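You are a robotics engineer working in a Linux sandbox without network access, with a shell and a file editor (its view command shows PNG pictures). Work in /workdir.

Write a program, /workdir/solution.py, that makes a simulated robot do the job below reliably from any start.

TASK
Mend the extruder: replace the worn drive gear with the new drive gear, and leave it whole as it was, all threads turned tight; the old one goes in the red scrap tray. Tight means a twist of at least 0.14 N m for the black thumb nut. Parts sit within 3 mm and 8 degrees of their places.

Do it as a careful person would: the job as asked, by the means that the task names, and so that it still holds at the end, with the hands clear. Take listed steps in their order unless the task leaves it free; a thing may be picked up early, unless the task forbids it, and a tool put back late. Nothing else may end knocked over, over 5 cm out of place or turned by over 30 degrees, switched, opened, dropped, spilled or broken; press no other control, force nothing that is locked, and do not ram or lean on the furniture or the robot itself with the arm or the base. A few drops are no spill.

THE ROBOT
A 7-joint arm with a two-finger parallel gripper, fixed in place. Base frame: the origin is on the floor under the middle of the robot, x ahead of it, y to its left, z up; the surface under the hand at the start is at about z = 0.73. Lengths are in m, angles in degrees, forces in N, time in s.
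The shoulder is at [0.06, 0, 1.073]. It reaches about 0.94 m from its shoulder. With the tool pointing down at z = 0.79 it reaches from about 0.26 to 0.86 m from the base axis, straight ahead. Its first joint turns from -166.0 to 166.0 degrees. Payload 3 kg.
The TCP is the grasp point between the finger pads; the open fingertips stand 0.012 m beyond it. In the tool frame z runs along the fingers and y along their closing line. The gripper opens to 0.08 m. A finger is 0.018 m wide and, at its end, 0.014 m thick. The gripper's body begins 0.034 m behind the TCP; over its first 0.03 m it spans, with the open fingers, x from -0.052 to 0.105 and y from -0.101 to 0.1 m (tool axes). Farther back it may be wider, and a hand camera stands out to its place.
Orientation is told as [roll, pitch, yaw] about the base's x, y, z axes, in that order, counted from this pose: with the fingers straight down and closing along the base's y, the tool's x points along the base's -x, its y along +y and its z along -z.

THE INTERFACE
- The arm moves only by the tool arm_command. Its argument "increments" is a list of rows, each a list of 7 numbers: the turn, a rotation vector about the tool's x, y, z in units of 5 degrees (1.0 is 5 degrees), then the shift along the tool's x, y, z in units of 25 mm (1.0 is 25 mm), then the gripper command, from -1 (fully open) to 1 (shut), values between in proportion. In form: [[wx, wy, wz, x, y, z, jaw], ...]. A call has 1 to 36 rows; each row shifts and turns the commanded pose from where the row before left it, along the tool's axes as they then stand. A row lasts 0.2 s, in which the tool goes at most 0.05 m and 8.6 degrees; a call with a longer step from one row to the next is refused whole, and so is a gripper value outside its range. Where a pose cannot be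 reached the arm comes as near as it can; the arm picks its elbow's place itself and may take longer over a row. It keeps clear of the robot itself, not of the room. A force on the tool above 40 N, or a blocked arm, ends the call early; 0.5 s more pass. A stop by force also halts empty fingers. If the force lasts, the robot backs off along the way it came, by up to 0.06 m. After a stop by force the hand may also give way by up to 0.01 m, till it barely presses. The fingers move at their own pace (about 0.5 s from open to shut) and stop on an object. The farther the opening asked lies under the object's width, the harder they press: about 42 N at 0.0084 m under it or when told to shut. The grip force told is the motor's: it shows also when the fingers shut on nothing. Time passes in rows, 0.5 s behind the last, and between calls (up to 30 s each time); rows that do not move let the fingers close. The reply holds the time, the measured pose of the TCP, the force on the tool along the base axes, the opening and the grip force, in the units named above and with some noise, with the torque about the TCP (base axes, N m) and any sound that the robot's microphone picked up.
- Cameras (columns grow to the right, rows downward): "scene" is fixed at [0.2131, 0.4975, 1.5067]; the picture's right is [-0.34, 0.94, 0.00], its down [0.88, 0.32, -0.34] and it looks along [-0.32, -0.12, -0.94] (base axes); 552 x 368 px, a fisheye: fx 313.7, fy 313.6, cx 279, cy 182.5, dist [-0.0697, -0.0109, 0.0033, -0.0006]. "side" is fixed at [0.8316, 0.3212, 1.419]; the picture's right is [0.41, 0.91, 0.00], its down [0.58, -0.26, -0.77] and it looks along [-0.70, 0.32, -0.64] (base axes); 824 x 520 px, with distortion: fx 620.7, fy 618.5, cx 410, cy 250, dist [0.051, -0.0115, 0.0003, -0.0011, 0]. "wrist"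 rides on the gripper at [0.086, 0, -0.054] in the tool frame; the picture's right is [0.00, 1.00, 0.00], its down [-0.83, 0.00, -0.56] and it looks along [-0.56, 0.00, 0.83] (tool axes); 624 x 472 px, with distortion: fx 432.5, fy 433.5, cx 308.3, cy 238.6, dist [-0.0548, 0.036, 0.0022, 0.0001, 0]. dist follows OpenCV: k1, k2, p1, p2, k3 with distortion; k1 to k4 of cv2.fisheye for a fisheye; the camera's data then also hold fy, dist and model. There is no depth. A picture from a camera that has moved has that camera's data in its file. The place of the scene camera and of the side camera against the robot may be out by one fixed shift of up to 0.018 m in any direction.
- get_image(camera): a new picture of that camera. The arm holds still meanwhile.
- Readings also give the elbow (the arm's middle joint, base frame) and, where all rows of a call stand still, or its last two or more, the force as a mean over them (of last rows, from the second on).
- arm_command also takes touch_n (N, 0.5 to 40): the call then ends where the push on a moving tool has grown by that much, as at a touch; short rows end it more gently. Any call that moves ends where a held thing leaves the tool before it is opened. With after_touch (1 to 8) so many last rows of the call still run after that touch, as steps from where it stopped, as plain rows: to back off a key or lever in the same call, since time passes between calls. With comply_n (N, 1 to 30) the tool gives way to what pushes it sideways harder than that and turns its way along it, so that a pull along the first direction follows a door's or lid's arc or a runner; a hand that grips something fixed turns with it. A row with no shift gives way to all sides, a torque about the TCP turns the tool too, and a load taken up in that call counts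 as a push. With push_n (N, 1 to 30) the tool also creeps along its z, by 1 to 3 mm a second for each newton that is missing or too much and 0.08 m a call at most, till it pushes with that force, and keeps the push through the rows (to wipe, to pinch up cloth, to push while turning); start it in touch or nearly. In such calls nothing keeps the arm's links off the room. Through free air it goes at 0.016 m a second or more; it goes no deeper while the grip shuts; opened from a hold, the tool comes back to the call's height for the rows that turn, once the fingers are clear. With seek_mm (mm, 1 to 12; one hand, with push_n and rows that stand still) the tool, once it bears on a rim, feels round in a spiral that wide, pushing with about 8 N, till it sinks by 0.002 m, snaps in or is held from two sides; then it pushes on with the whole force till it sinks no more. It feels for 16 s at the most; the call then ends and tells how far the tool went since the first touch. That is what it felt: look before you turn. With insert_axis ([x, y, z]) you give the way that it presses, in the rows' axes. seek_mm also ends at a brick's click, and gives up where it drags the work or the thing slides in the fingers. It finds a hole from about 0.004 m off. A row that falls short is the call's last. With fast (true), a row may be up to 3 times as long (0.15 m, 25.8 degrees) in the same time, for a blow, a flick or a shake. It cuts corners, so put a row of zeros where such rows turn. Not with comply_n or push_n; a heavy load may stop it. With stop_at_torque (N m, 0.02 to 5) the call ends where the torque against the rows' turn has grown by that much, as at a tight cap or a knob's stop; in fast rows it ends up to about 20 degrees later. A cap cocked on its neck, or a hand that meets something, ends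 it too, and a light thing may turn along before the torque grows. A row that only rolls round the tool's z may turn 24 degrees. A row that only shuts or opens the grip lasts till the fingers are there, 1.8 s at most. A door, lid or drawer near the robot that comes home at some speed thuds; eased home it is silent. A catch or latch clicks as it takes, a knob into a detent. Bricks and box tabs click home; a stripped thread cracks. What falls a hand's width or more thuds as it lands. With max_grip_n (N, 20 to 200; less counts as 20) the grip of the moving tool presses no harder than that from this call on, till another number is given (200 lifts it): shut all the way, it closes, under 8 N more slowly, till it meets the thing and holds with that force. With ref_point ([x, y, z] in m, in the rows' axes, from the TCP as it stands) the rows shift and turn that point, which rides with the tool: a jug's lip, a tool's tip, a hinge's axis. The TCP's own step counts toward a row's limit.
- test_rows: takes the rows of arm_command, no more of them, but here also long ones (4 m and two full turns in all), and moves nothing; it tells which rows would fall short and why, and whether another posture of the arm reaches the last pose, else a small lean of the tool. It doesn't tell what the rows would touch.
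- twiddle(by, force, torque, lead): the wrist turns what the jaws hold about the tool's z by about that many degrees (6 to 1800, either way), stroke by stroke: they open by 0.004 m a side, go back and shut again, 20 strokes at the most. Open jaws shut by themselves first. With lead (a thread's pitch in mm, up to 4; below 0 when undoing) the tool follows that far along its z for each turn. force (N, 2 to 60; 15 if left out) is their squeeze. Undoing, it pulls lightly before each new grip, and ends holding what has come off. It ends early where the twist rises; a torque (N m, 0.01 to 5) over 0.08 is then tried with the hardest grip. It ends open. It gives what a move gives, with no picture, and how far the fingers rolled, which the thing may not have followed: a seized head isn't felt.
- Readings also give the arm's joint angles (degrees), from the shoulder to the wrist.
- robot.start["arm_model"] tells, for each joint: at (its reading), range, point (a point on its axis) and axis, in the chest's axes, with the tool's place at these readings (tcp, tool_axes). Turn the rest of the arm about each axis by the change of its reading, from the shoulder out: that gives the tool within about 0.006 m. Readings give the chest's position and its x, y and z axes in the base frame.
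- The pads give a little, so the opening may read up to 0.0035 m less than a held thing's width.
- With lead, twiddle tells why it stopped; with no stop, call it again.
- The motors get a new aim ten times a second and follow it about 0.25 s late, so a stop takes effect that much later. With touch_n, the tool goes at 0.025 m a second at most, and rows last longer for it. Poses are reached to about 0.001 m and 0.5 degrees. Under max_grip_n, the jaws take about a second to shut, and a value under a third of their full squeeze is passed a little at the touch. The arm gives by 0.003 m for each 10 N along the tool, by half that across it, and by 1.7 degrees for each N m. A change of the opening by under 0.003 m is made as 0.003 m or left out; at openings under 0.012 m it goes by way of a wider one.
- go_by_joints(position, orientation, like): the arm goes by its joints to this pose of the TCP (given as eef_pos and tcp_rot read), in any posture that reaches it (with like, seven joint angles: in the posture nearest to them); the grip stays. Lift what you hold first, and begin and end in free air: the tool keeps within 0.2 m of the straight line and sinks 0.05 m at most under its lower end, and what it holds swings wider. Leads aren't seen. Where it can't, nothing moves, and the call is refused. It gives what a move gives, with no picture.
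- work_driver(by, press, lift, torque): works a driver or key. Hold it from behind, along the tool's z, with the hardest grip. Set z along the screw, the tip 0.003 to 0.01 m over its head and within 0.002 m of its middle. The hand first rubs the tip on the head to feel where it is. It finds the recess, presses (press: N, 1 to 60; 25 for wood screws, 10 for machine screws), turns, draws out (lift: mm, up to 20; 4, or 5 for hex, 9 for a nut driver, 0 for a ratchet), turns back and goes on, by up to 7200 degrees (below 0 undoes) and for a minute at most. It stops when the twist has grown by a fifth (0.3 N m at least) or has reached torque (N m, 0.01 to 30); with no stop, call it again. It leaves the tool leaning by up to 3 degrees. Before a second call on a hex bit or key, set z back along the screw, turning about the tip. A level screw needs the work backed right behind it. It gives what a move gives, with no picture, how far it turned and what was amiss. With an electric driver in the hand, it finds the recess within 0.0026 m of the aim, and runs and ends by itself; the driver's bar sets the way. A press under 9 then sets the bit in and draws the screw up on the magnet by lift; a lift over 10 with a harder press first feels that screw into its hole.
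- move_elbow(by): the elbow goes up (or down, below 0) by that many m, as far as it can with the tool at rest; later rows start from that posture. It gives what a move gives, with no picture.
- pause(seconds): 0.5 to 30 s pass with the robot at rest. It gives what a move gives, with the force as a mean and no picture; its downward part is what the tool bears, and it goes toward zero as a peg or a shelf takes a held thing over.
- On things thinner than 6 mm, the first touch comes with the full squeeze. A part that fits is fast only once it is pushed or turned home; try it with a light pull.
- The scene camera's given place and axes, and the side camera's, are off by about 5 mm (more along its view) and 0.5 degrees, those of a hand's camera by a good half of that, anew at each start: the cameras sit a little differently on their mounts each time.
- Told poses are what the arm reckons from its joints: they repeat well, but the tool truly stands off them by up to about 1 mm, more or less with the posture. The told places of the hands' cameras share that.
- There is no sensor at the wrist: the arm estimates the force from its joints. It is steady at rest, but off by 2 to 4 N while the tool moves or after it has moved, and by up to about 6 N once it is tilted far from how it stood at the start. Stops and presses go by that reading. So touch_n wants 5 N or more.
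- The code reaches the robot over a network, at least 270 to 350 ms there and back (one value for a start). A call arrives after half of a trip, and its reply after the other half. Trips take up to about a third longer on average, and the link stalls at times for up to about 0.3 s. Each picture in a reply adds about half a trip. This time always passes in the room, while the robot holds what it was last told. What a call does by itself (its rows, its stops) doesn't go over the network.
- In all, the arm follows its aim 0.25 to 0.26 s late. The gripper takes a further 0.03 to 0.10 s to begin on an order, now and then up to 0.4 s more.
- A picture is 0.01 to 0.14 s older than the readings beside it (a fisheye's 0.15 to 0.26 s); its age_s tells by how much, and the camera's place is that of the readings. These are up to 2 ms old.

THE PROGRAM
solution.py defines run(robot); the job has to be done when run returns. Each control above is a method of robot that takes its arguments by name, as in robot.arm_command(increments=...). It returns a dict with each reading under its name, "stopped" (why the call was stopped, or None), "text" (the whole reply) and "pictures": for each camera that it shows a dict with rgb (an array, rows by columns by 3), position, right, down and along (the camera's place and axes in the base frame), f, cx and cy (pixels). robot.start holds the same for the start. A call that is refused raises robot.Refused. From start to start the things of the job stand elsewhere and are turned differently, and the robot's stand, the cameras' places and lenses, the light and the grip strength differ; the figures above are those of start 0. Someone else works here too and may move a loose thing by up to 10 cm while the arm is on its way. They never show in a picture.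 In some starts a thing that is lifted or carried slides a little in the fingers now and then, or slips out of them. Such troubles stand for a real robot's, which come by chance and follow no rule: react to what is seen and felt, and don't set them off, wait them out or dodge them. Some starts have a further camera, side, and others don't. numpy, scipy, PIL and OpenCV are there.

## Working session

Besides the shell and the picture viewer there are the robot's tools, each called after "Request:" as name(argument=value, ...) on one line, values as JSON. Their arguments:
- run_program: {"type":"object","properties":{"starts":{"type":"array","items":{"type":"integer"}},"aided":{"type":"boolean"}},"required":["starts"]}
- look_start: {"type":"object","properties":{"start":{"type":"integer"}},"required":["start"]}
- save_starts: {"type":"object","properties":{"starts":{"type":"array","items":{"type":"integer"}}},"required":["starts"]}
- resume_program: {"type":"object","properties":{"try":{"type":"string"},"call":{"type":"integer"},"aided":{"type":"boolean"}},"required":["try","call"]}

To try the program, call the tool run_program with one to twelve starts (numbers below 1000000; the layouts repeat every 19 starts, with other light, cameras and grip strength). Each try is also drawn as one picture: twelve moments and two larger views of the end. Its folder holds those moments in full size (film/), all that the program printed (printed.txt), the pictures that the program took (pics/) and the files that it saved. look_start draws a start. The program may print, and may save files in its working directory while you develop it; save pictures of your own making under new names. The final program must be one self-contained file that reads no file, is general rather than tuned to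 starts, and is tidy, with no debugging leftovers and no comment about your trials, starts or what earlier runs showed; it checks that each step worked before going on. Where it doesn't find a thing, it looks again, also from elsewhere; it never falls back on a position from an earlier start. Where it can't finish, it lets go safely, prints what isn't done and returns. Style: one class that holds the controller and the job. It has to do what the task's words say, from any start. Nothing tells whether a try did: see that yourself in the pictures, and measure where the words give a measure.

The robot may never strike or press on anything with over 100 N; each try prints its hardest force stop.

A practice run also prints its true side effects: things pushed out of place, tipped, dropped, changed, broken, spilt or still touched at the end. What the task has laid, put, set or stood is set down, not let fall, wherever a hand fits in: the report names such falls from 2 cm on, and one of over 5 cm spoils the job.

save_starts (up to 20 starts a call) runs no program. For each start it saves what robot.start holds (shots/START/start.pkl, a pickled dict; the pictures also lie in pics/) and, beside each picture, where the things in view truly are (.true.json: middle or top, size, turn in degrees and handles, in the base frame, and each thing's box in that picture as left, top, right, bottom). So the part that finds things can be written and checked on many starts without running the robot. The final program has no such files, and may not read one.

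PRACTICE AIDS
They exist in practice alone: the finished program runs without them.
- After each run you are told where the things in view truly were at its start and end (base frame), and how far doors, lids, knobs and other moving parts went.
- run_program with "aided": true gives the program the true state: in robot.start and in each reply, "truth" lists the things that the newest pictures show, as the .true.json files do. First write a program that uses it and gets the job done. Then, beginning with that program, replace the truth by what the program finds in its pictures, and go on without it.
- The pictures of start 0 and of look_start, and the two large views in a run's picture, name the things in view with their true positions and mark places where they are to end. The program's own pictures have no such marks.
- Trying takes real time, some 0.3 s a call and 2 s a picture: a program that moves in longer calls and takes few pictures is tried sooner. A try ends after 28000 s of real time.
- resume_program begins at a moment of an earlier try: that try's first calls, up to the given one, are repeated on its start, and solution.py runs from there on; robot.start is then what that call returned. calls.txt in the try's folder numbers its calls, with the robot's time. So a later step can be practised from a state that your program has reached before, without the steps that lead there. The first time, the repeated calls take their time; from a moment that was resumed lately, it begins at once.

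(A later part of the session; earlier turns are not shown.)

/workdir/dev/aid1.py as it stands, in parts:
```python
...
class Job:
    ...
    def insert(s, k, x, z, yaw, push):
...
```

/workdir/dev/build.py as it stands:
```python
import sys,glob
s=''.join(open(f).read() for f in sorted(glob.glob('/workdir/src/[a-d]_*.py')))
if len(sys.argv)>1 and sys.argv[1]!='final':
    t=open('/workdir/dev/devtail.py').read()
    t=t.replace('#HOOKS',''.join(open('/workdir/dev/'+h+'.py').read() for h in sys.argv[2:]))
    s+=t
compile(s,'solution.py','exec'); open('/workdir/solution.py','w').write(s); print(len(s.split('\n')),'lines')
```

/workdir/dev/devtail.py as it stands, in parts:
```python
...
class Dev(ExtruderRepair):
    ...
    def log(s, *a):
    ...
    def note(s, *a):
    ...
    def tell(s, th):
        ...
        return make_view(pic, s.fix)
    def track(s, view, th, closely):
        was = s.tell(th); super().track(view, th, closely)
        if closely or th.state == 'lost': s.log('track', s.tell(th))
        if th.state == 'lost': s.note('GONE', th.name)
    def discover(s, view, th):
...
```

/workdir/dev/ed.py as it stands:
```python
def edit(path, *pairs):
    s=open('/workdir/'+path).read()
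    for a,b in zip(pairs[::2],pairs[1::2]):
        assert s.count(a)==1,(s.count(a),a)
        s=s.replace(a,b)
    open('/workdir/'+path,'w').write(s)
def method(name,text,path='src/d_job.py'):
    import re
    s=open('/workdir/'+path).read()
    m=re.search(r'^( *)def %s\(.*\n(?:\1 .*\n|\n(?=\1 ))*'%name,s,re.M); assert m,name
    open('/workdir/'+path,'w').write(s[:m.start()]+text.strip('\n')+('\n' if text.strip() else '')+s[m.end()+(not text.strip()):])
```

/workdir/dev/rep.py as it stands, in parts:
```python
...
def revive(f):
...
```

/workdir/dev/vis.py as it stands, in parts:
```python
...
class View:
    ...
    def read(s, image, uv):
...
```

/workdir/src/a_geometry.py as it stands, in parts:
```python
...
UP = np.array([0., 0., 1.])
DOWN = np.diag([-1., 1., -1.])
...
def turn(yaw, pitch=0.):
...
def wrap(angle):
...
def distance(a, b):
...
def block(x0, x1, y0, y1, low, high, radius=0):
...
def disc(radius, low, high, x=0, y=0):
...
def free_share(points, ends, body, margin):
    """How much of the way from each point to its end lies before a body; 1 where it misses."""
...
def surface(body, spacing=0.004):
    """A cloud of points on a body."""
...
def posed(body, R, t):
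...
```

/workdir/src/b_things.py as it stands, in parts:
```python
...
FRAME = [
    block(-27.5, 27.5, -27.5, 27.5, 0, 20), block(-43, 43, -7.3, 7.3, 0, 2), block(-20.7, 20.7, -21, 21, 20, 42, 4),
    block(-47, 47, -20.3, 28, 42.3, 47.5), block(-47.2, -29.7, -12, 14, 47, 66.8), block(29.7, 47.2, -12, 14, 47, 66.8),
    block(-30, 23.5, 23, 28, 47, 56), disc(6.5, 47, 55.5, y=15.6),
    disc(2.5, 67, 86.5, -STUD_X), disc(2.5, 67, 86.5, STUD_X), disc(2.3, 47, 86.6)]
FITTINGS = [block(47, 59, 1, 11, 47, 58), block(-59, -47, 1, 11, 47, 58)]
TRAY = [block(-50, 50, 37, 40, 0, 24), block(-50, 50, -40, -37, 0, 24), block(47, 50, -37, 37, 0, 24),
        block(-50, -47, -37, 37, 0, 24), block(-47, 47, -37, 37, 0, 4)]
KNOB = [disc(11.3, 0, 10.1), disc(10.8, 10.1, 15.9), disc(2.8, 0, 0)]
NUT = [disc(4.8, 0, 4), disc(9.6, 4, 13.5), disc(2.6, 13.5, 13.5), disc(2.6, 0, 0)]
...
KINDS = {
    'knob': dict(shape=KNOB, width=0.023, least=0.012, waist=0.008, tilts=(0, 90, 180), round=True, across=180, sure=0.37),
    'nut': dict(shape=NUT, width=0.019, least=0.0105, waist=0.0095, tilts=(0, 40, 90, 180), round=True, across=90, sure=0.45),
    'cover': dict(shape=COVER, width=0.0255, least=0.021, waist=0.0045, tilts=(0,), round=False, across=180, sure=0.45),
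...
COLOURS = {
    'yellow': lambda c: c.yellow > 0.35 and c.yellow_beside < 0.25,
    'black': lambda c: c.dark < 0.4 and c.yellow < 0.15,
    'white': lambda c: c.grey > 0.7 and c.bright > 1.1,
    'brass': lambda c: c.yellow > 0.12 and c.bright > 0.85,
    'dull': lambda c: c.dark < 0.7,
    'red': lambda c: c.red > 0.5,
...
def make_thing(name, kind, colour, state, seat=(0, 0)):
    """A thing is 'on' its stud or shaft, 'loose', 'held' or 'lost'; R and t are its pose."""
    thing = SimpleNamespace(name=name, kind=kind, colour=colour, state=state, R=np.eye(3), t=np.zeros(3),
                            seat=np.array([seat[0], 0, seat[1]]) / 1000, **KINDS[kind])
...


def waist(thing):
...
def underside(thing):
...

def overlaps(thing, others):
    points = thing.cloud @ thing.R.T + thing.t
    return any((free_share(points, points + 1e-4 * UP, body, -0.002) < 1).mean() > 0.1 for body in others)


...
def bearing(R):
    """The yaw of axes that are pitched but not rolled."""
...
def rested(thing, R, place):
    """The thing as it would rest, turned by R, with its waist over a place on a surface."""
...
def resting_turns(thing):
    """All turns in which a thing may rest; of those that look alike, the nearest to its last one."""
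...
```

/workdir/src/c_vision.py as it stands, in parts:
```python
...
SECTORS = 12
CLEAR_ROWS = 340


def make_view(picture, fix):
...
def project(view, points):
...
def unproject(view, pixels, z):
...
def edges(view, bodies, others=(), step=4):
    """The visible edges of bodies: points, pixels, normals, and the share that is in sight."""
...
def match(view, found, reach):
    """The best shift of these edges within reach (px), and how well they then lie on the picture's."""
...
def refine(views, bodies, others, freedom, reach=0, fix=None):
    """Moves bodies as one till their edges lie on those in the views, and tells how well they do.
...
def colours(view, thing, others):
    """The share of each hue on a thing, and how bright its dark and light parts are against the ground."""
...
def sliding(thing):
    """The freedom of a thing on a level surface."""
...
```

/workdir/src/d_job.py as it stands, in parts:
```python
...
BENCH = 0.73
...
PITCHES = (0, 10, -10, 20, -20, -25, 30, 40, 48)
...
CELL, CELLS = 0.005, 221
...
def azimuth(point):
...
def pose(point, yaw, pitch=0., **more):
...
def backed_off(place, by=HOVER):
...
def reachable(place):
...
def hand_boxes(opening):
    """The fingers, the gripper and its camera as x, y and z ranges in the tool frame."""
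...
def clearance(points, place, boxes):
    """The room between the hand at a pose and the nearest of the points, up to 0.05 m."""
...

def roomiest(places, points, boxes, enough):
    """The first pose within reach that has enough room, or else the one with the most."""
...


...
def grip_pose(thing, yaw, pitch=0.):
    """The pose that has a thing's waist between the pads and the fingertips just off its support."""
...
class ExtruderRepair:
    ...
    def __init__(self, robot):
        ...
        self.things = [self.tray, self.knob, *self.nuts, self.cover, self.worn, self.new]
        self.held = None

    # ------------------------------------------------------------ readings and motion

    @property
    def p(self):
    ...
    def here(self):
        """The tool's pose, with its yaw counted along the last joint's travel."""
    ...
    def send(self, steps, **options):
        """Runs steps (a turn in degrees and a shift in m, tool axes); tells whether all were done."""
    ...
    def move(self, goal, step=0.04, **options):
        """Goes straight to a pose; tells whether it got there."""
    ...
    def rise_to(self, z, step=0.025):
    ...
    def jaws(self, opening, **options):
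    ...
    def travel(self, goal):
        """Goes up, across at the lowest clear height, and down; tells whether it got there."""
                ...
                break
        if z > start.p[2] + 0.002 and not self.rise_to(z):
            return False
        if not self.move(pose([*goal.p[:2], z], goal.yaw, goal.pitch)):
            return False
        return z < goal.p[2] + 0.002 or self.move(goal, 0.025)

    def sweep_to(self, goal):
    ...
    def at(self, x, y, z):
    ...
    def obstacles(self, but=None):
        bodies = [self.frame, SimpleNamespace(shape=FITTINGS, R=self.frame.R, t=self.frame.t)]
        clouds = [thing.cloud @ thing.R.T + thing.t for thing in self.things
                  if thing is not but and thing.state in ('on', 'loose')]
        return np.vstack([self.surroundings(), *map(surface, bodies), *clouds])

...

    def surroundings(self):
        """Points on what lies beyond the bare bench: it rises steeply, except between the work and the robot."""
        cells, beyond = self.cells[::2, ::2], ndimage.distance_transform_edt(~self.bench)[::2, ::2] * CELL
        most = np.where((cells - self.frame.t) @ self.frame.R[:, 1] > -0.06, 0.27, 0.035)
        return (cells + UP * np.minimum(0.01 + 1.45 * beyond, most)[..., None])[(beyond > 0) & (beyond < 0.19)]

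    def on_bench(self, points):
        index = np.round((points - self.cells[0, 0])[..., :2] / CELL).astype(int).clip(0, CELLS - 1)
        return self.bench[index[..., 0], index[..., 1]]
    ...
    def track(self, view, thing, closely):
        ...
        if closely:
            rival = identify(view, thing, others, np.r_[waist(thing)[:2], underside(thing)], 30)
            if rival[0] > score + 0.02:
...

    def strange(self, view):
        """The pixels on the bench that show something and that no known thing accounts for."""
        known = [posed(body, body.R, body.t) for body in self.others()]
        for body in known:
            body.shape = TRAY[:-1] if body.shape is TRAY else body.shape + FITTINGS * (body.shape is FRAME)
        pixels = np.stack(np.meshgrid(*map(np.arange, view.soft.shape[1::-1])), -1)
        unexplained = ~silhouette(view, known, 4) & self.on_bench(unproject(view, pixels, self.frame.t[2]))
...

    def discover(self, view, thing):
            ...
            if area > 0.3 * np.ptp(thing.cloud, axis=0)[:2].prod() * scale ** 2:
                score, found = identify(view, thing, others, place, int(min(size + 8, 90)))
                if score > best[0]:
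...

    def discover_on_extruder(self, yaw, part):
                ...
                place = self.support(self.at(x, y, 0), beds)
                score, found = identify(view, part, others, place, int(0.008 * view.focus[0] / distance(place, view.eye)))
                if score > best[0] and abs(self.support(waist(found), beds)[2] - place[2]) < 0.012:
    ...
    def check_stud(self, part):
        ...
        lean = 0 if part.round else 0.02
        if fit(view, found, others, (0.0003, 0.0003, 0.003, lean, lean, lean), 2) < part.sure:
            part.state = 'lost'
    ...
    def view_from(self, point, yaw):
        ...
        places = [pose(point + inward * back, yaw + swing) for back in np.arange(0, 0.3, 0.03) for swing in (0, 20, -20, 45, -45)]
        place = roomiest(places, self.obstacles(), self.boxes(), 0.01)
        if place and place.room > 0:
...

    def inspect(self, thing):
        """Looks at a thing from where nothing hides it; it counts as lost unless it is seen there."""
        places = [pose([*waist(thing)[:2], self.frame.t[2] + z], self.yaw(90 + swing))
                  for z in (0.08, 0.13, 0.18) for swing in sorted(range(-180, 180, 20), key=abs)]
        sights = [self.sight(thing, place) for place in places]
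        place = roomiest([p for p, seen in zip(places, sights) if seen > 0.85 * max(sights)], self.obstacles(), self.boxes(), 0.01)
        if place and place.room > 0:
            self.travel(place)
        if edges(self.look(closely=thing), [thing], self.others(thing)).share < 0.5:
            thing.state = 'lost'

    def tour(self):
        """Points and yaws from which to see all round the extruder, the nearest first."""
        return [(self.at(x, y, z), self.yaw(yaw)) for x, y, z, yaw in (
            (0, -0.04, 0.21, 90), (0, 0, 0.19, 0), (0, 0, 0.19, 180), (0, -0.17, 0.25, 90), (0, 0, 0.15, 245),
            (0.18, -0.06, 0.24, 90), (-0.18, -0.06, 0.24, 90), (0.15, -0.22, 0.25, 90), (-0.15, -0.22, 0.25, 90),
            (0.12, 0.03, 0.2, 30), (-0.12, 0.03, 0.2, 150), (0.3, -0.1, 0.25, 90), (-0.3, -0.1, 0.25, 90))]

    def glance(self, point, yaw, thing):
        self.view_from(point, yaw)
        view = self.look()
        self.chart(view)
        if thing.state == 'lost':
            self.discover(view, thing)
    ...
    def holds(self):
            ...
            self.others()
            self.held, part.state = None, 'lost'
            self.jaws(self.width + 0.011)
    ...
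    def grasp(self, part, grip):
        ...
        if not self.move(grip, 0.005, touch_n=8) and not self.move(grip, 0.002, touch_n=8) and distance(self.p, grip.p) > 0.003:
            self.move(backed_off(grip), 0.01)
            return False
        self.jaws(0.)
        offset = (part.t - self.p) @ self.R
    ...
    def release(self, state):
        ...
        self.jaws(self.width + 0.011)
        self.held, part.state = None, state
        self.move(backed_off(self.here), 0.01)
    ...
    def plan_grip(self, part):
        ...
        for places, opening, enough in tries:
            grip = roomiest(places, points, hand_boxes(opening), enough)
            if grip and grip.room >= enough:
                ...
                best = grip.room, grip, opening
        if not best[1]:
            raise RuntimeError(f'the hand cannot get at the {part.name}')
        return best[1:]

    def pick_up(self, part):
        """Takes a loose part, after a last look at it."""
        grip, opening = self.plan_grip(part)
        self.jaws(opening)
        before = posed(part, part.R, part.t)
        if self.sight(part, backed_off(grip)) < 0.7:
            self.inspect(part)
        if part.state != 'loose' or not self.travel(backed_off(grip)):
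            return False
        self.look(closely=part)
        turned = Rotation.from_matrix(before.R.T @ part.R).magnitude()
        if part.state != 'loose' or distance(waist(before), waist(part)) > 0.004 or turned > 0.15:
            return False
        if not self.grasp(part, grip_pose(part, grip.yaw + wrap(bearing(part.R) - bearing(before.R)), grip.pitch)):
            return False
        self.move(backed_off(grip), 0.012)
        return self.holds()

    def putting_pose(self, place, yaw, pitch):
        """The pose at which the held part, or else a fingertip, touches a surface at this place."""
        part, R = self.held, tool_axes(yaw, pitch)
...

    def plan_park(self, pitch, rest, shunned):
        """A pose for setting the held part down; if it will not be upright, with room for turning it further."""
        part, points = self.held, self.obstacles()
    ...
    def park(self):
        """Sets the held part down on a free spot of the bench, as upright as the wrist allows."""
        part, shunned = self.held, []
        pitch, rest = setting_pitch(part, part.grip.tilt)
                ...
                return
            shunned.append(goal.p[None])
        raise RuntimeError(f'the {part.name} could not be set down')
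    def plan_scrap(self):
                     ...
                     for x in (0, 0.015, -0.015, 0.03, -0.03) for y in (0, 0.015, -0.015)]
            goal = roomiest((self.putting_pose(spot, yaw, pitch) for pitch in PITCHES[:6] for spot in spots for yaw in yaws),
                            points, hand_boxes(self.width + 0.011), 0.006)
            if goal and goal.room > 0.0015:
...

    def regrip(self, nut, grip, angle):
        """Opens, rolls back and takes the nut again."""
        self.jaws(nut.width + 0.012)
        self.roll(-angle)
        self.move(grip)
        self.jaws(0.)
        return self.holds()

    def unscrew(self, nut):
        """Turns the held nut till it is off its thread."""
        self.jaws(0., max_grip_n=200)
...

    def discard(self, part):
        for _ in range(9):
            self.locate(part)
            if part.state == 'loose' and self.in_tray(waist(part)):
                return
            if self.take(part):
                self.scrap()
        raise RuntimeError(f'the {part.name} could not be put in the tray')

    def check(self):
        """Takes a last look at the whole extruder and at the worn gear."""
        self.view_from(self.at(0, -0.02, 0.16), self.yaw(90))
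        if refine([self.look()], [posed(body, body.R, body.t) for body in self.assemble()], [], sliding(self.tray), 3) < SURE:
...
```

View /workdir/dev/a.png

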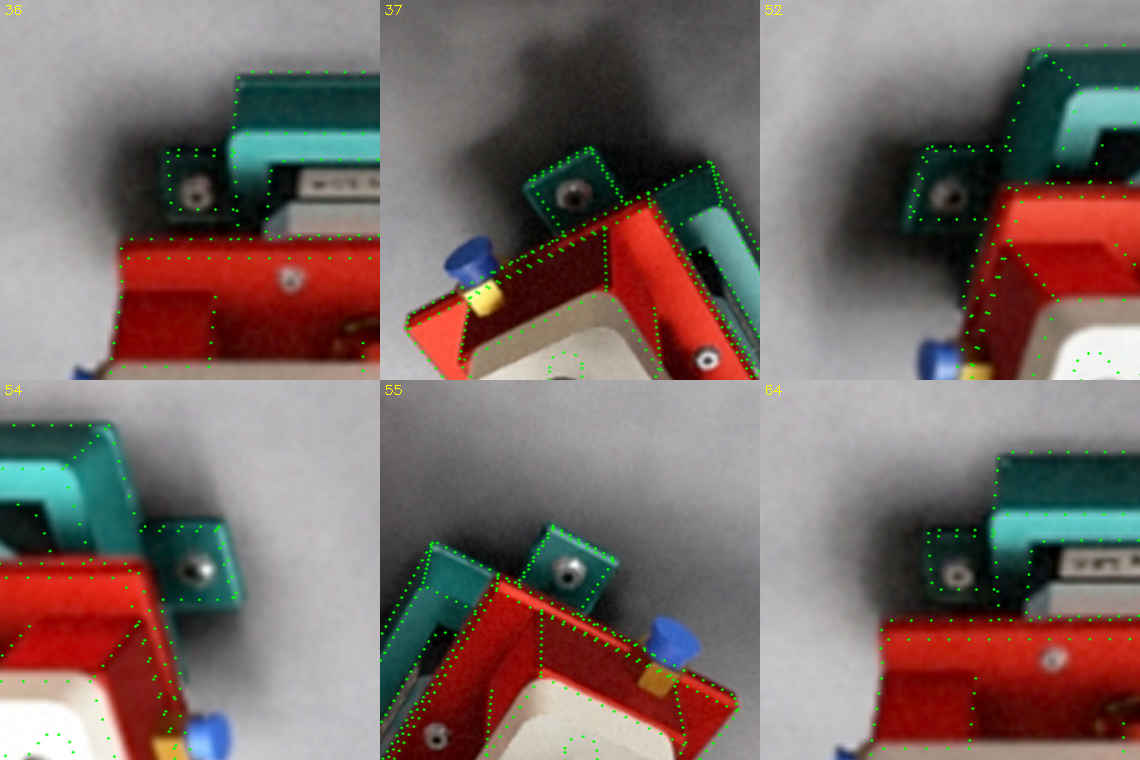

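```bash
cd /workdir && sed -n '121,131p' runs/028_start63/calls.txt | cut -c1-330; echo; grep -l 'force on the tool' runs/0{17,2[0-9]}*/log.txt; grep -h 'force on the tool' runs/0{17,2[2-7]}*/log.txt | cut -c1-250; grep -n -i 'stop' runs/030_start2000/calls.txt | grep -v touch_n | cut -c1-250 | head; ls runs/030_start2000
```

```text
121 216.6 s arm_command
122 217.8 s arm_command
123 218.9 s arm_command
124 221.8 s arm_command
125 223.1 s arm_command
126 225.6 s arm_command
127 227.8 s arm_command
128 229.1 s arm_command
129 230.3 s arm_command
130 232.0 s arm_command
131 233.1 s arm_command

runs/017_start39/log.txt
runs/017_start56/log.txt
runs/027_start46/log.txt
runs/028_start63/log.txt
runs/029_start93/log.txt
 340.7 #185      ~ [] stopped in row 8: the force on the tool passed its limit at 40 N (the readings are from after the stop); the commanded pose is now the measured one [0.3191, 0.7227, 0.8217] F [0.4, 3.3, -3.2] w 0.0047
 643.5 #356       ~ [] stopped in row 1: the force on the tool passed its limit at 53 N (the readings are from after the stop); the commanded pose is now the measured one [0.579, 0.3633, 0.7441] F [-1.1, 1.3, 2.0] w 0.0137
 185.7 #108       ~ [] stopped in row 9: the force on the tool passed its limit at 40 N (the readings are from after the stop); the commanded pose is now the measured one [0.2112, 0.7687, 0.8185] F [0.2, 0.0, 0.1] w 0.0309
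calls.txt
film
film.png
pics
printed.txt
solution.py
```

```bash
cd /workdir && cp solution.py dev/final_fallback_030.py && cat > solution.py <<'E'
import numpy as np
def run(robot):
    jaw=1-0.031/0.04
    def go(rows,tag):
        r=robot.arm_command(increments=rows); print(tag,r['eef_pos'],r['tcp_rot'],r['ft_force'],np.round(r['joint angles']).tolist(),(r['stopped'] or '')[:70])
    print(robot.start['eef_pos'],robot.start['tcp_rot'],robot.start['joint angles'])
    go([[0,0,0,0,0,-0.72,jaw]],'up')
    for k in range(5): go([[0,0,4.8,0,0,0,jaw]]*2,'r')
    go([[0,0,-4.8,0,0,0,jaw]]*10,'back')
    go([[0,0,0,0,0,0.52,jaw]],'to +5')
    go([[0,0,4.8,0,0,0,jaw]]*10,'roll')
    go([[0,0,-4.8,0,0,0,jaw]]*10,'back')
    go([[0,0,0,0,0,0.2,jaw]],'to 0')
    go([[0,0,4.8,0,0,0,jaw]]*10,'roll')
    go([[0,0,0,0,0,-1,jaw]]*2,'up')
E
```

```text
(no output)
```

Request:
resume_program(try="028_start63", call=125, aided=true)

```text
start 63: the program ran to its end; ended at 246 s after 13 calls; force stops 0; side effects: none; picture: runs/031_start63/film.png
truly, at the start (base frame, m): new drive gear middle [0.184, 0.721, 0.739], turned 88.0 degrees; extruder cover middle [0.077, 0.737, 0.801], turned 9.0 degrees; black thumb nut middle [0.039, 0.731, 0.813], turned 9.0 degrees; black thumb nut middle [0.116, 0.744, 0.813], turned 9.0 degrees; feed knob middle [0.077, 0.737, 0.817], turned 9.0 degrees; red scrap tray top [0.086, 0.631, 0.734], turned 53.0 degrees; red scrap tray middle [0.086, 0.631, 0.742], turned 53.0 degrees
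truly, at the end (base frame, m): new drive gear middle [0.184, 0.721, 0.739], turned 88.0 degrees; extruder cover middle [0.077, 0.738, 0.801], turned 9.0 degrees; black thumb nut middle [0.212, 0.658, 0.737], turned -147.0 degrees; black thumb nut middle [0.116, 0.744, 0.813], turned -115.0 degrees; feed knob middle [-0.034, 0.658, 0.739], turned -81.0 degrees; worn drive gear middle [0.077, 0.737, 0.786], turned 9.0 degrees; red scrap tray top [0.086, 0.631, 0.734], turned 53.0 degrees; red scrap tray middle [0.086, 0.631, 0.742], turned 53.0 degrees; extruder leaflet middle [0.173, 0.945, 0.863], turned 19.0 degrees; blue fuse middle [-0.274, 0.631, 0.749], turned 9.0 degrees; grey relay middle [-0.308, 0.674, 0.753], turned 9.0 degrees; green terminal plug middle [-0.316, 0.728, 0.748], turned 9.0 degrees; fuse holder middle [-0.308, 0.678, 0.738], turned 9.0 degrees
[0.114, 0.7438, 0.8187] [-0.1, 0.2, -104.0] [62.7, 59.7, 34.0, 72.7, -34.9, 57.5, -154.2]
up [0.1145, 0.7433, 0.8366] [0.0, 0.2, -104.0] [-1.8, 1.4, 0.7] [62.0, 58.0, 35.0, 73.0, -34.0, 59.0, -154.0] 
r [0.1146, 0.7434, 0.8367] [-0.1, 0.0, -152.3] [-1.0, 1.5, 1.0] [67.0, 56.0, 28.0, 74.0, -27.0, 57.0, -109.0] 
r [0.1144, 0.7441, 0.8374] [0.1, 0.0, 159.3] [0.4, -0.8, 1.2] [73.0, 54.0, 18.0, 74.0, -18.0, 56.0, -65.0] 
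r [0.1148, 0.7433, 0.8364] [-0.3, -0.2, 111.6] [-1.1, 0.9, 2.1] [78.0, 52.0, 10.0, 75.0, -10.0, 54.0, -21.0] 
r [0.1151, 0.7437, 0.8376] [-0.1, -0.2, 63.4] [0.3, 1.1, 2.2] [84.0, 52.0, 2.0, 75.0, -2.0, 54.0, 24.0] 
r [0.1141, 0.7437, 0.8362] [0.0, -0.1, 15.8] [-1.6, 1.5, 2.0] [90.0, 52.0, -5.0, 74.0, 5.0, 54.0, 68.0] 
back [0.1146, 0.7435, 0.837] [0.2, -0.1, -103.7] [-1.4, 1.2, 1.2] [62.0, 58.0, 34.0, 73.0, -34.0, 59.0, -155.0] 
to +5 [0.1143, 0.7437, 0.8236] [0.3, 0.0, -103.9] [-0.1, -0.5, 2.0] [63.0, 59.0, 34.0, 73.0, -35.0, 58.0, -154.0] 
roll [0.1137, 0.7439, 0.8245] [-0.1, 0.0, 15.6] [-0.3, 1.6, 2.0] [90.0, 53.0, -6.0, 74.0, 6.0, 53.0, 67.0] 
back [0.1142, 0.7431, 0.8235] [0.4, 0.0, -103.8] [0.3, 0.8, 0.1] [63.0, 59.0, 34.0, 73.0, -34.0, 58.0, -154.0] 
to 0 [0.1143, 0.7437, 0.8188] [0.3, 0.1, -104.3] [1.5, 0.3, 2.3] [63.0, 60.0, 33.0, 73.0, -34.0, 58.0, -154.0] 
roll [0.1145, 0.7433, 0.8191] [0.1, -0.1, 15.7] [-0.3, 0.8, 0.9] [91.0, 54.0, -7.0, 74.0, 7.0, 52.0, 67.0] 
up [0.1138, 0.7433, 0.8686] [0.1, -0.1, 16.0] [-0.3, 2.5, -0.4] [91.0, 49.0, -7.0, 75.0, 6.0, 56.0, 67.0]
```

```bash
cd /workdir && export OMP_NUM_THREADS=1 && cp -r src dev/src_030 && cat > /tmp/e1.py <<'E'
import sys; sys.path.insert(0,'dev')
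from ed import *
edit('src/b_things.py',
"FITTINGS = [block(47, 59, 1, 11, 47, 58), block(-59, -47, 1, 11, 47, 58)]",
"FITTINGS = [block(47, 59, 1, 11, 47, 58), block(-59, -47, 1, 11, 47, 58), block(-45, 45, -9, 9, 0, 12)]",
"KNOB = [disc(11.3, 0, 10.1), disc(10.8, 10.1, 15.9), disc(2.8, 0, 0)]",
"KNOB = [disc(11.7, 0, 10), disc(10.6, 10, 16.3), disc(2.8, 0, 0)]",
"across=180, sure=0.37)","across=180, sure=0.41)",
"waist=0.0095,","waist=0.0105,",
"'dull': lambda c: c.dark < 0.7,","'dull': lambda c: c.dark < 0.7 and (c.yellow < 0.4 or c.bright < 1.1),",
"""def overlaps(thing, others):
    points = thing.cloud @ thing.R.T + thing.t
    return any((free_share(points, points + 1e-4 * UP, body, -0.002) < 1).mean() > 0.1 for body in others)
""",
'''def bulk(body):
    """A body along with the small fittings that its outline leaves out."""
    return SimpleNamespace(shape=body.shape + FITTINGS * (body.shape is FRAME), R=body.R, t=body.t)


def overlaps(thing, others):
    points = thing.cloud @ thing.R.T + thing.t
    return any((free_share(points, points + 1e-4 * UP, bulk(body), -0.002) < 1).mean() > 0.1 for body in others)
''')
edit('src/c_vision.py',"CLEAR_ROWS = 340\n","CLEAR_ROWS = 340\nCHANCE = 0.3\n")
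method('fit','''
def fit(views, thing, others, freedom, reach):
    """Fits a thing to views and tells how well it matches in outline, if it does so in colour."""
    score = refine(views, [thing], others, freedom, reach)
    looks = (colours(view, thing, others) for view in views if edges(view, [thing], others).share > 0.4)
    return score if any(look and COLOURS[thing.colour](look) for look in looks) else 0.
''','src/c_vision.py')
method('identify','''
def identify(views, thing, others, place, reach):
    """The likeliest of all ways in which a thing may rest near a place: its score and the posed thing."""
    guesses = []
    for R in resting_turns(thing):
        guess = rested(thing, R, place)
        found = edges(views[0], [guess], others)
        if found.share > 0.4:
            shift, score = match(views[0], found, reach)
            middle = waist(guess)
            guess.t += unproject(views[0], project(views[0], middle) + shift, middle[2]) - middle
            guesses.append((score, guess))
    best, tried = (0., 0., thing), []
    for _, guess in sorted(guesses, key=lambda pair: -pair[0]):
        alike = [R for R in tried if abs(R[2, 2] - guess.R[2, 2]) < 0.01]
        if len(alike) < 4 and not any(thing.round and R[:, 2] @ guess.R[:, 2] > 0.9 for R in alike):
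            tried.append(guess.R)
            score = fit(views, guess, others, sliding(guess), 3 if len(views) == 1 else 8)
            seen = [edges(view, [guess], others) for view in views]
            as_before = guess.R[:, 2] @ thing.R[:, 2] > 0.9
            evidence = (score - CHANCE) * sum(len(found.points) for found in seen) * (1 + 0.08 * as_before)
            if evidence > best[0] and not overlaps(guess, others):
                best = evidence, score - 0.15 * (1 - max(found.share for found in seen)), guess
    return best[1:]
''','src/c_vision.py')

# reach, room and shunned poses
method('roomiest','')
edit('src/d_job.py',
"        self.held = None\n\n    # ---","        self.held = None\n        self.shunned = []\n\n    # ---",
"""        if z > start.p[2] + 0.002 and not self.rise_to(z):
            return False
        if not self.move(pose([*goal.p[:2], z], goal.yaw, goal.pitch)):
            return False
        return z < goal.p[2] + 0.002 or self.move(goal, 0.025)
""",
'''        arrived = ((z < start.p[2] + 0.002 or self.rise_to(z)) and self.move(pose([*goal.p[:2], z], goal.yaw, goal.pitch))
                   and (z < goal.p[2] + 0.002 or self.move(goal, 0.025)))
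        if not arrived:
            self.shunned.append(goal)
        return arrived

    def usable(self, place):
        """Whether a pose is within reach and unlike those that the hand has failed to get to."""
        return reachable(place) and not any(
            distance(place.p, bad.p) < 0.06 and abs(place.yaw - bad.yaw) < 15 and abs(place.pitch - bad.pitch) < 6
            for bad in self.shunned[-8:])

    def roomiest(self, places, points, boxes, enough):
        """The first usable pose that has enough room, or else the one with the most."""
        best = None
        for place in filter(self.usable, places):
            place.room = clearance(points, place, boxes)
            if place.room >= enough:
                return place
            if best is None or place.room > best.room + 0.0005:
                best = place
        return best
''',
"""        bodies = [self.frame, SimpleNamespace(shape=FITTINGS, R=self.frame.R, t=self.frame.t)]
""","",
"[self.surroundings(), *map(surface, bodies), *clouds]","[self.surroundings(), surface(bulk(self.frame)), *clouds]",
"""        known = [posed(body, body.R, body.t) for body in self.others()]
        for body in known:
            body.shape = TRAY[:-1] if body.shape is TRAY else body.shape + FITTINGS * (body.shape is FRAME)
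""",
"""        known = [SimpleNamespace(shape=TRAY[:-1], R=body.R, t=body.t) if body is self.tray else bulk(body) for body in self.others()]
""",
"score, found = identify(view, thing, others, place, int(min","score, found = identify([view], thing, others, place, int(min",
"score, found = identify(view, part, others, place,","score, found = identify([view], part, others, place,",
"if fit(view, found, others, (0.0003","if fit([view], found, others, (0.0003",
"place = roomiest(places, self.obstacles(), self.boxes(), 0.01)","place = self.roomiest(places, self.obstacles(), self.boxes(), 0.01)",
"grip = roomiest(places,","grip = self.roomiest(places,",
"""goal = roomiest((self.putting_pose(spot, yaw, pitch) for pitch in PITCHES[:6] for spot in spots for yaw in yaws),
                            points, hand_boxes(self.width + 0.011), 0.006)""",
"""places = (self.putting_pose(spot, yaw, pitch) for pitch in PITCHES[:6] for spot in spots for yaw in yaws)
            goal = self.roomiest(places, points, hand_boxes(self.width + 0.011), 0.006)""",
"            self.look(closely=part)\n\n    def plan_park","            self.look()\n\n    def plan_park",
"""            self.move(backed_off(grip), 0.01)
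            return False
        self.jaws(0.)""","""            self.shunned.append(grip)
            self.move(backed_off(grip), 0.01)
            return False
        self.jaws(0.)""")
method('surroundings','''
    def surroundings(self):
        """Points on what lies beyond the bare bench: high behind the work, low beside it, nothing towards the robot."""
        cells, beyond = self.cells[::2, ::2], ndimage.distance_transform_edt(~self.bench)[::2, ::2] * CELL
        x, y, _ = np.moveaxis((cells - self.frame.t) @ self.frame.R, -1, 0)
        height = np.minimum(0.01 + 1.45 * beyond, np.where(y > -0.06, 0.27, 0.035))
        return (cells + UP * height[..., None])[(beyond > 0) & (beyond < 0.19) & (y > np.where(abs(x) < 0.22, -0.1, -0.2))]
''')
method('look','''
    def look(self):
        """Takes a picture and brings the places of the loose things up to date."""
        view = self.picture()
        for thing in self.things:
            if thing.state == 'loose':
                self.track(view, thing)
        for thing in self.things:
            if thing.state == 'lost':
                self.discover(view, thing)
        return view
''')
method('track','''
    def track(self, view, thing):
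        """Refits a thing that is in sight, or finds it gone."""
        others, found = self.others(thing), posed(thing, thing.R, thing.t)
        if edges(view, [thing], others).share < 0.8:
            return
        if fit([view], found, others, sliding(thing), 8) > thing.sure - 0.07:
            thing.R, thing.t = found.R, found.t
        else:
            thing.state = 'lost'
''')
method('inspect','''
    def inspect(self, thing):
        """Looks at a thing from two sides and finds how it lies; it counts as lost unless it is seen there."""
        views, swings = [], sorted(range(-180, 180, 20), key=abs)
        for _ in range(2):
            places = [pose([*waist(thing)[:2], self.frame.t[2] + z], self.yaw(90 + swing)) for z in (0.08, 0.13, 0.18) for swing in swings]
            sights = [self.sight(thing, place) for place in places]
            places = [place for place, sight in zip(places, sights) if sight >= 0.85 * max(sights)]
            place = self.roomiest(places, self.obstacles(), self.boxes(), 0.01)
            if place and place.room > 0:
                self.travel(place)
            views.append(self.look())
            swings = [swing for swing in swings if 55 < abs(wrap(self.yaw(90 + swing) - self.here.yaw)) < 125]
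        others = self.others(thing)
        views.sort(key=lambda view: -round(edges(view, [thing], others).share, 1))
        score, found = identify(views, thing, others, np.r_[waist(thing)[:2], underside(thing)], 40)
        thing.state = 'loose' if score > thing.sure - 0.02 else 'lost'
        if thing.state == 'loose':
            thing.R, thing.t = found.R, found.t
''')
method('pick_up','''
    def pick_up(self, part):
        """Takes a loose part, after a last look at it."""
        self.inspect(part)
        if part.state != 'loose':
            return False
        grip, opening = self.plan_grip(part)
        self.jaws(opening)
        before = posed(part, part.R, part.t)
        if not self.travel(backed_off(grip)):
            return False
        self.look()
        turned = Rotation.from_matrix(before.R.T @ part.R).magnitude()
        if part.state != 'loose' or distance(waist(before), waist(part)) > 0.004 or turned > 0.15:
            return False
        if not self.grasp(part, grip_pose(part, grip.yaw + wrap(bearing(part.R) - bearing(before.R)), grip.pitch)):
            return False
        self.move(backed_off(grip), 0.012)
        return self.holds()
''')
method('regrip','''
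    def regrip(self, nut, grip, angle):
        """Opens, rolls back above the nut and takes it again."""
        self.jaws(nut.width + 0.012)
        self.send([[0, 0, 0, 0, 0, -0.009]] * 2 + [[0, 0, -angle / 10, 0, 0, 0]] * 10)
        self.move(pose(grip.p + UP * 0.018, grip.yaw))
        self.move(grip, 0.006)
        self.jaws(0.)
        return self.holds()
''')
edit('dev/devtail.py',"def track(s, view, th, closely):\n        was = s.tell(th); super().track(view, th, closely)\n        if closely or th.state == 'lost': s.log('track', s.tell(th))\n        if th.state == 'lost': s.note('GONE', th.name)",
"def track(s, view, th):\n        super().track(view, th)\n        if th.state == 'lost' or s.stack[-1] in ('put', 'pick_up') and distance(th.t, s.p) < 0.08: s.log('track', s.tell(th))\n    def inspect(s, th):\n        super().inspect(th); s.log('seen', s.tell(th))")
E
python /tmp/e1.py && grep -n 'closely\|[^.]roomiest' src/*.py; sed -n '/^def roomiest/,+3p;/^def clearance/,+14p' src/d_job.py
```

```text
src/d_job.py:227:    def roomiest(self, places, points, boxes, enough):
def clearance(points, place, boxes):
    """The room between the hand at a pose and the nearest of the points, up to 0.05 m."""
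    boxes = np.array(boxes)
    local = (points - place.p) @ place.R
    local = local[(np.abs(local[:, :2]) < 0.165).all(1) & (local[:, 2] < 0.08)]
    gaps = np.maximum(boxes[None, :, 0::2] - local[:, None], local[:, None] - boxes[None, :, 1::2])
    room = distance(np.maximum(gaps, 0), 0) + np.minimum(gaps.max(2), 0)
    return min(room.min(initial=0.05), distance(points, wrist(place)).min(initial=1) - 0.075)



def tip_depth(pitch):
    return TIP[2] * np.cos(np.radians(pitch)) + TIP[0] * abs(np.sin(np.radians(pitch)))
```

```bash
cd /workdir && export OMP_NUM_THREADS=1 && cat > /tmp/e2.py <<'E'
import sys; sys.path.insert(0,'dev')
from ed import *
edit('src/d_job.py',
"initial=1) - 0.075)\n\n\n\n","initial=1) - 0.075)\n\n\n",
"        self.move(pose(grip.p + UP * 0.018, grip.yaw))\n","",
"np.where(abs(x) < 0.22, -0.1, -0.2)","np.where(abs(x) < 0.25, -0.1, -0.2)",
"self.held, part.state = None, 'lost'","self.held, part.state, part.fallen = None, 'lost', True",
"self.held, part.state = None, state","self.held, part.state, part.fallen = None, state, False",
"""        if not best[1]:
            raise RuntimeError(f'the hand cannot get at the {part.name}')
        return best[1:]
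""","        return best[1:]\n",
"""        grip, opening = self.plan_grip(part)
        self.jaws(opening)
""","""        grip, opening = self.plan_grip(part)
        if not grip:
            raise RuntimeError(f'the hand cannot get at the {part.name}')
        self.jaws(opening)
""")
edit('src/b_things.py',"state=state, R=np.eye(3)","state=state, fallen=False, R=np.eye(3)")
method('plan_park','''
    def plan_park(self, pitch, rest, taken):
        """A pose for setting the held part down; if it will not be upright, with room for turning it further."""
        part, points = self.held, self.obstacles()
        boxes = hand_boxes(part.width + 0.014)
        low = np.vstack([points[points[:, 2] < BENCH + 0.06], *taken])
        room = 0.07 if rest else 0.045 + part.cloud[:, 0].max()
        spots = [self.at(x, y, 0) for x in np.arange(-0.28, 0.29, 0.02) for y in np.arange(-0.26, -0.05, 0.02)]
        edge = self.cells[~self.bench][::3, :2]
        spots = [spot for spot in spots if distance(edge, spot[:2]).min() > 0.035]
        spots.sort(key=lambda spot: distance(spot, self.frame.t) - 10 * min(distance(low[:, :2], spot[:2]).min(), room))

        def free(place, enough):
            return self.usable(place) and clearance(points, place, boxes) > enough

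        for enough, leans in ((0.01, (min(PITCHES), max(PITCHES)) * bool(rest)), (0.002, ())):
            for spot in spots[:200]:
                sideways = azimuth(spot) + np.array([90, 70, 110, -70, -90, 50, 130])
                for yaw in sideways if rest or abs(pitch) > 25 else self.yaw(np.array([90, 120, 60, 150, 30])):
                    place = self.putting_pose(spot, yaw, pitch)
                    further = [pose(spot + 0.016 * UP, yaw + 180 * (rest * lean < 0), lean) for lean in leans]
                    if free(place, enough) and (not further or any(free(grip, enough) for grip in further)):
                        return place
        raise RuntimeError(f'there is no free spot for the {part.name}')
''')
edit('src/d_job.py',"part, shunned = self.held, []","part, taken = self.held, []","rest, shunned)\n","rest, taken)\n","            shunned.append(goal.p[None])","            taken.append(goal.p[None])")
method('discard','''
    def discard(self, part):
        """Lays a part in the tray; one that has fallen in is set down afresh if the hand gets at it."""
        for attempt in range(9):
            self.locate(part)
            if part.state == 'loose' and self.in_tray(waist(part)):
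                if not (part.fallen and attempt < 5 and self.plan_grip(part)[0]):
                    return
            if self.take(part):
                self.scrap()
        raise RuntimeError(f'the {part.name} could not be put in the tray')
''')
E
python /tmp/e2.py && cat > dev/t24.py <<'E'
exec(open('/workdir/dev/rep.py').read().split("if __name__")[0])
for run in sorted(glob.glob('/workdir/runs/028_*')):
    f=sorted(glob.glob(run+'/v*install*.pkl'))[0]; j,v,d=revive(f); j.shunned=[]
    part=j.new; row=[]
    for pitch,rest,t in ((0,90,90),(-25,90,132),(48,-90,-155),(-25,0,42),(48,0,-65),(0,0,0)):
        part.grip=SimpleNamespace(R=DOWN.T@turn(0,t),t=np.zeros(3),tilt=t); part.grip.t=np.array([0,0,0.004])-part.waist*part.grip.R[:,2]; j.held=part; part.state='held'
        t0=time.time(); g=j.plan_park(pitch,rest,[]); t1=time.time()-t0
        j.held=None; r=rested(part,turn(g.yaw,rest),j.floor(g.p)); part.R,part.t,part.state=r.R,r.t,'loose'
        n,o=j.plan_grip(part)
        row.append('%s y%.0f %.1fs>p%d r%.0f'%((((g.p-j.frame.t)@j.frame.R)[:2]*100).round().astype(int).tolist(),wrap(g.yaw-azimuth(g.p)),t1,n.pitch,n.room*1000))
    print(run[-2:],' | '.join(row))
E
python dev/t24.py
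```

```text
57 [-8, -10] y110 0.1s>p-25 r16 | [-6, -14] y90 0.2s>p48 r14 | [-6, -14] y90 0.2s>p-25 r17 | [-8, -6] y1 0.1s>p0 r7 | [-6, -10] y130 0.2s>p0 r5 | [-8, -8] y1 0.1s>p0 r5
60 [-2, -22] y90 0.2s>p-25 r13 | [-2, -22] y90 0.2s>p-25 r13 | [22, -6] y-90 0.2s>p-25 r23 | [-2, -20] y13 0.2s>p0 r23 | [-4, -20] y-90 0.2s>p0 r36 | [-18, -6] y-4 0.1s>p0 r27
61 [-18, -6] y-90 0.1s>p-25 r25 | [6, -22] y110 0.2s>p-25 r13 | [6, -22] y-70 0.2s>p-25 r13 | [-8, -6] y26 0.1s>p0 r7 | [-10, -6] y90 0.1s>p0 r6 | [-10, -6] y24 0.1s>p0 r10
63 [-14, -14] y130 0.2s>p48 r10 | [0, -24] y90 0.3s>p-25 r13 | [0, -24] y130 0.3s>p-25 r12 | [-12, -14] y2 0.2s>p0 r32 | [-12, -14] y90 0.2s>p0 r20 | [-12, -14] y2 0.2s>p0 r30
66 [0, -14] y110 0.1s>p48 r15 | [0, -14] y110 0.1s>p48 r15 | [0, -14] y110 0.1s>p-25 r16 | [-2, -8] y16 0.1s>p0 r11 | [0, -12] y130 0.2s>p0 r15 | [-2, -8] y16 0.1s>p0 r9
67 [10, -18] y-70 0.2s>p48 r13 | [28, -6] y-90 0.3s>p48 r10 | [28, -6] y90 0.3s>p48 r10 | [-10, -16] y24 0.1s>p0 r18 | [-10, -16] y130 0.1s>p0 r20 | [-10, -16] y24 0.1s>p0 r17
69 [-4, -16] y90 0.1s>p48 r5 | [-4, -16] y90 0.1s>p48 r5 | [-10, -16] y70 0.2s>p-25 r30 | [-4, -14] y5 0.1s>p0 r19 | [-4, -14] y110 0.1s>p0 r15 | [-4, -14] y5 0.1s>p0 r17
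73 [-14, -14] y130 0.2s>p-25 r12 | [-12, -16] y50 0.2s>p48 r10 | [24, -18] y110 0.4s>p-25 r15 | [-14, -12] y1 0.1s>p0 r19 | [-14, -12] y130 0.1s>p0 r18 | [-14, -12] y1 0.1s>p0 r17
```

```bash
cd /workdir && export OMP_NUM_THREADS=1 && python - <<'E'
import sys; sys.path.insert(0,'dev')
from ed import *
edit('src/d_job.py',"(0.3, -0.1, 0.25, 90), (-0.3, -0.1, 0.25, 90))]","(0.3, -0.1, 0.25, 90), (-0.3, -0.1, 0.25, 90),\n            (0.3, 0, 0.28, 90), (-0.3, 0, 0.28, 90), (0.45, -0.15, 0.28, 90), (-0.45, -0.15, 0.28, 90))]")
E
python dev/build.py dev h_drop
```

```text
1460 lines
```

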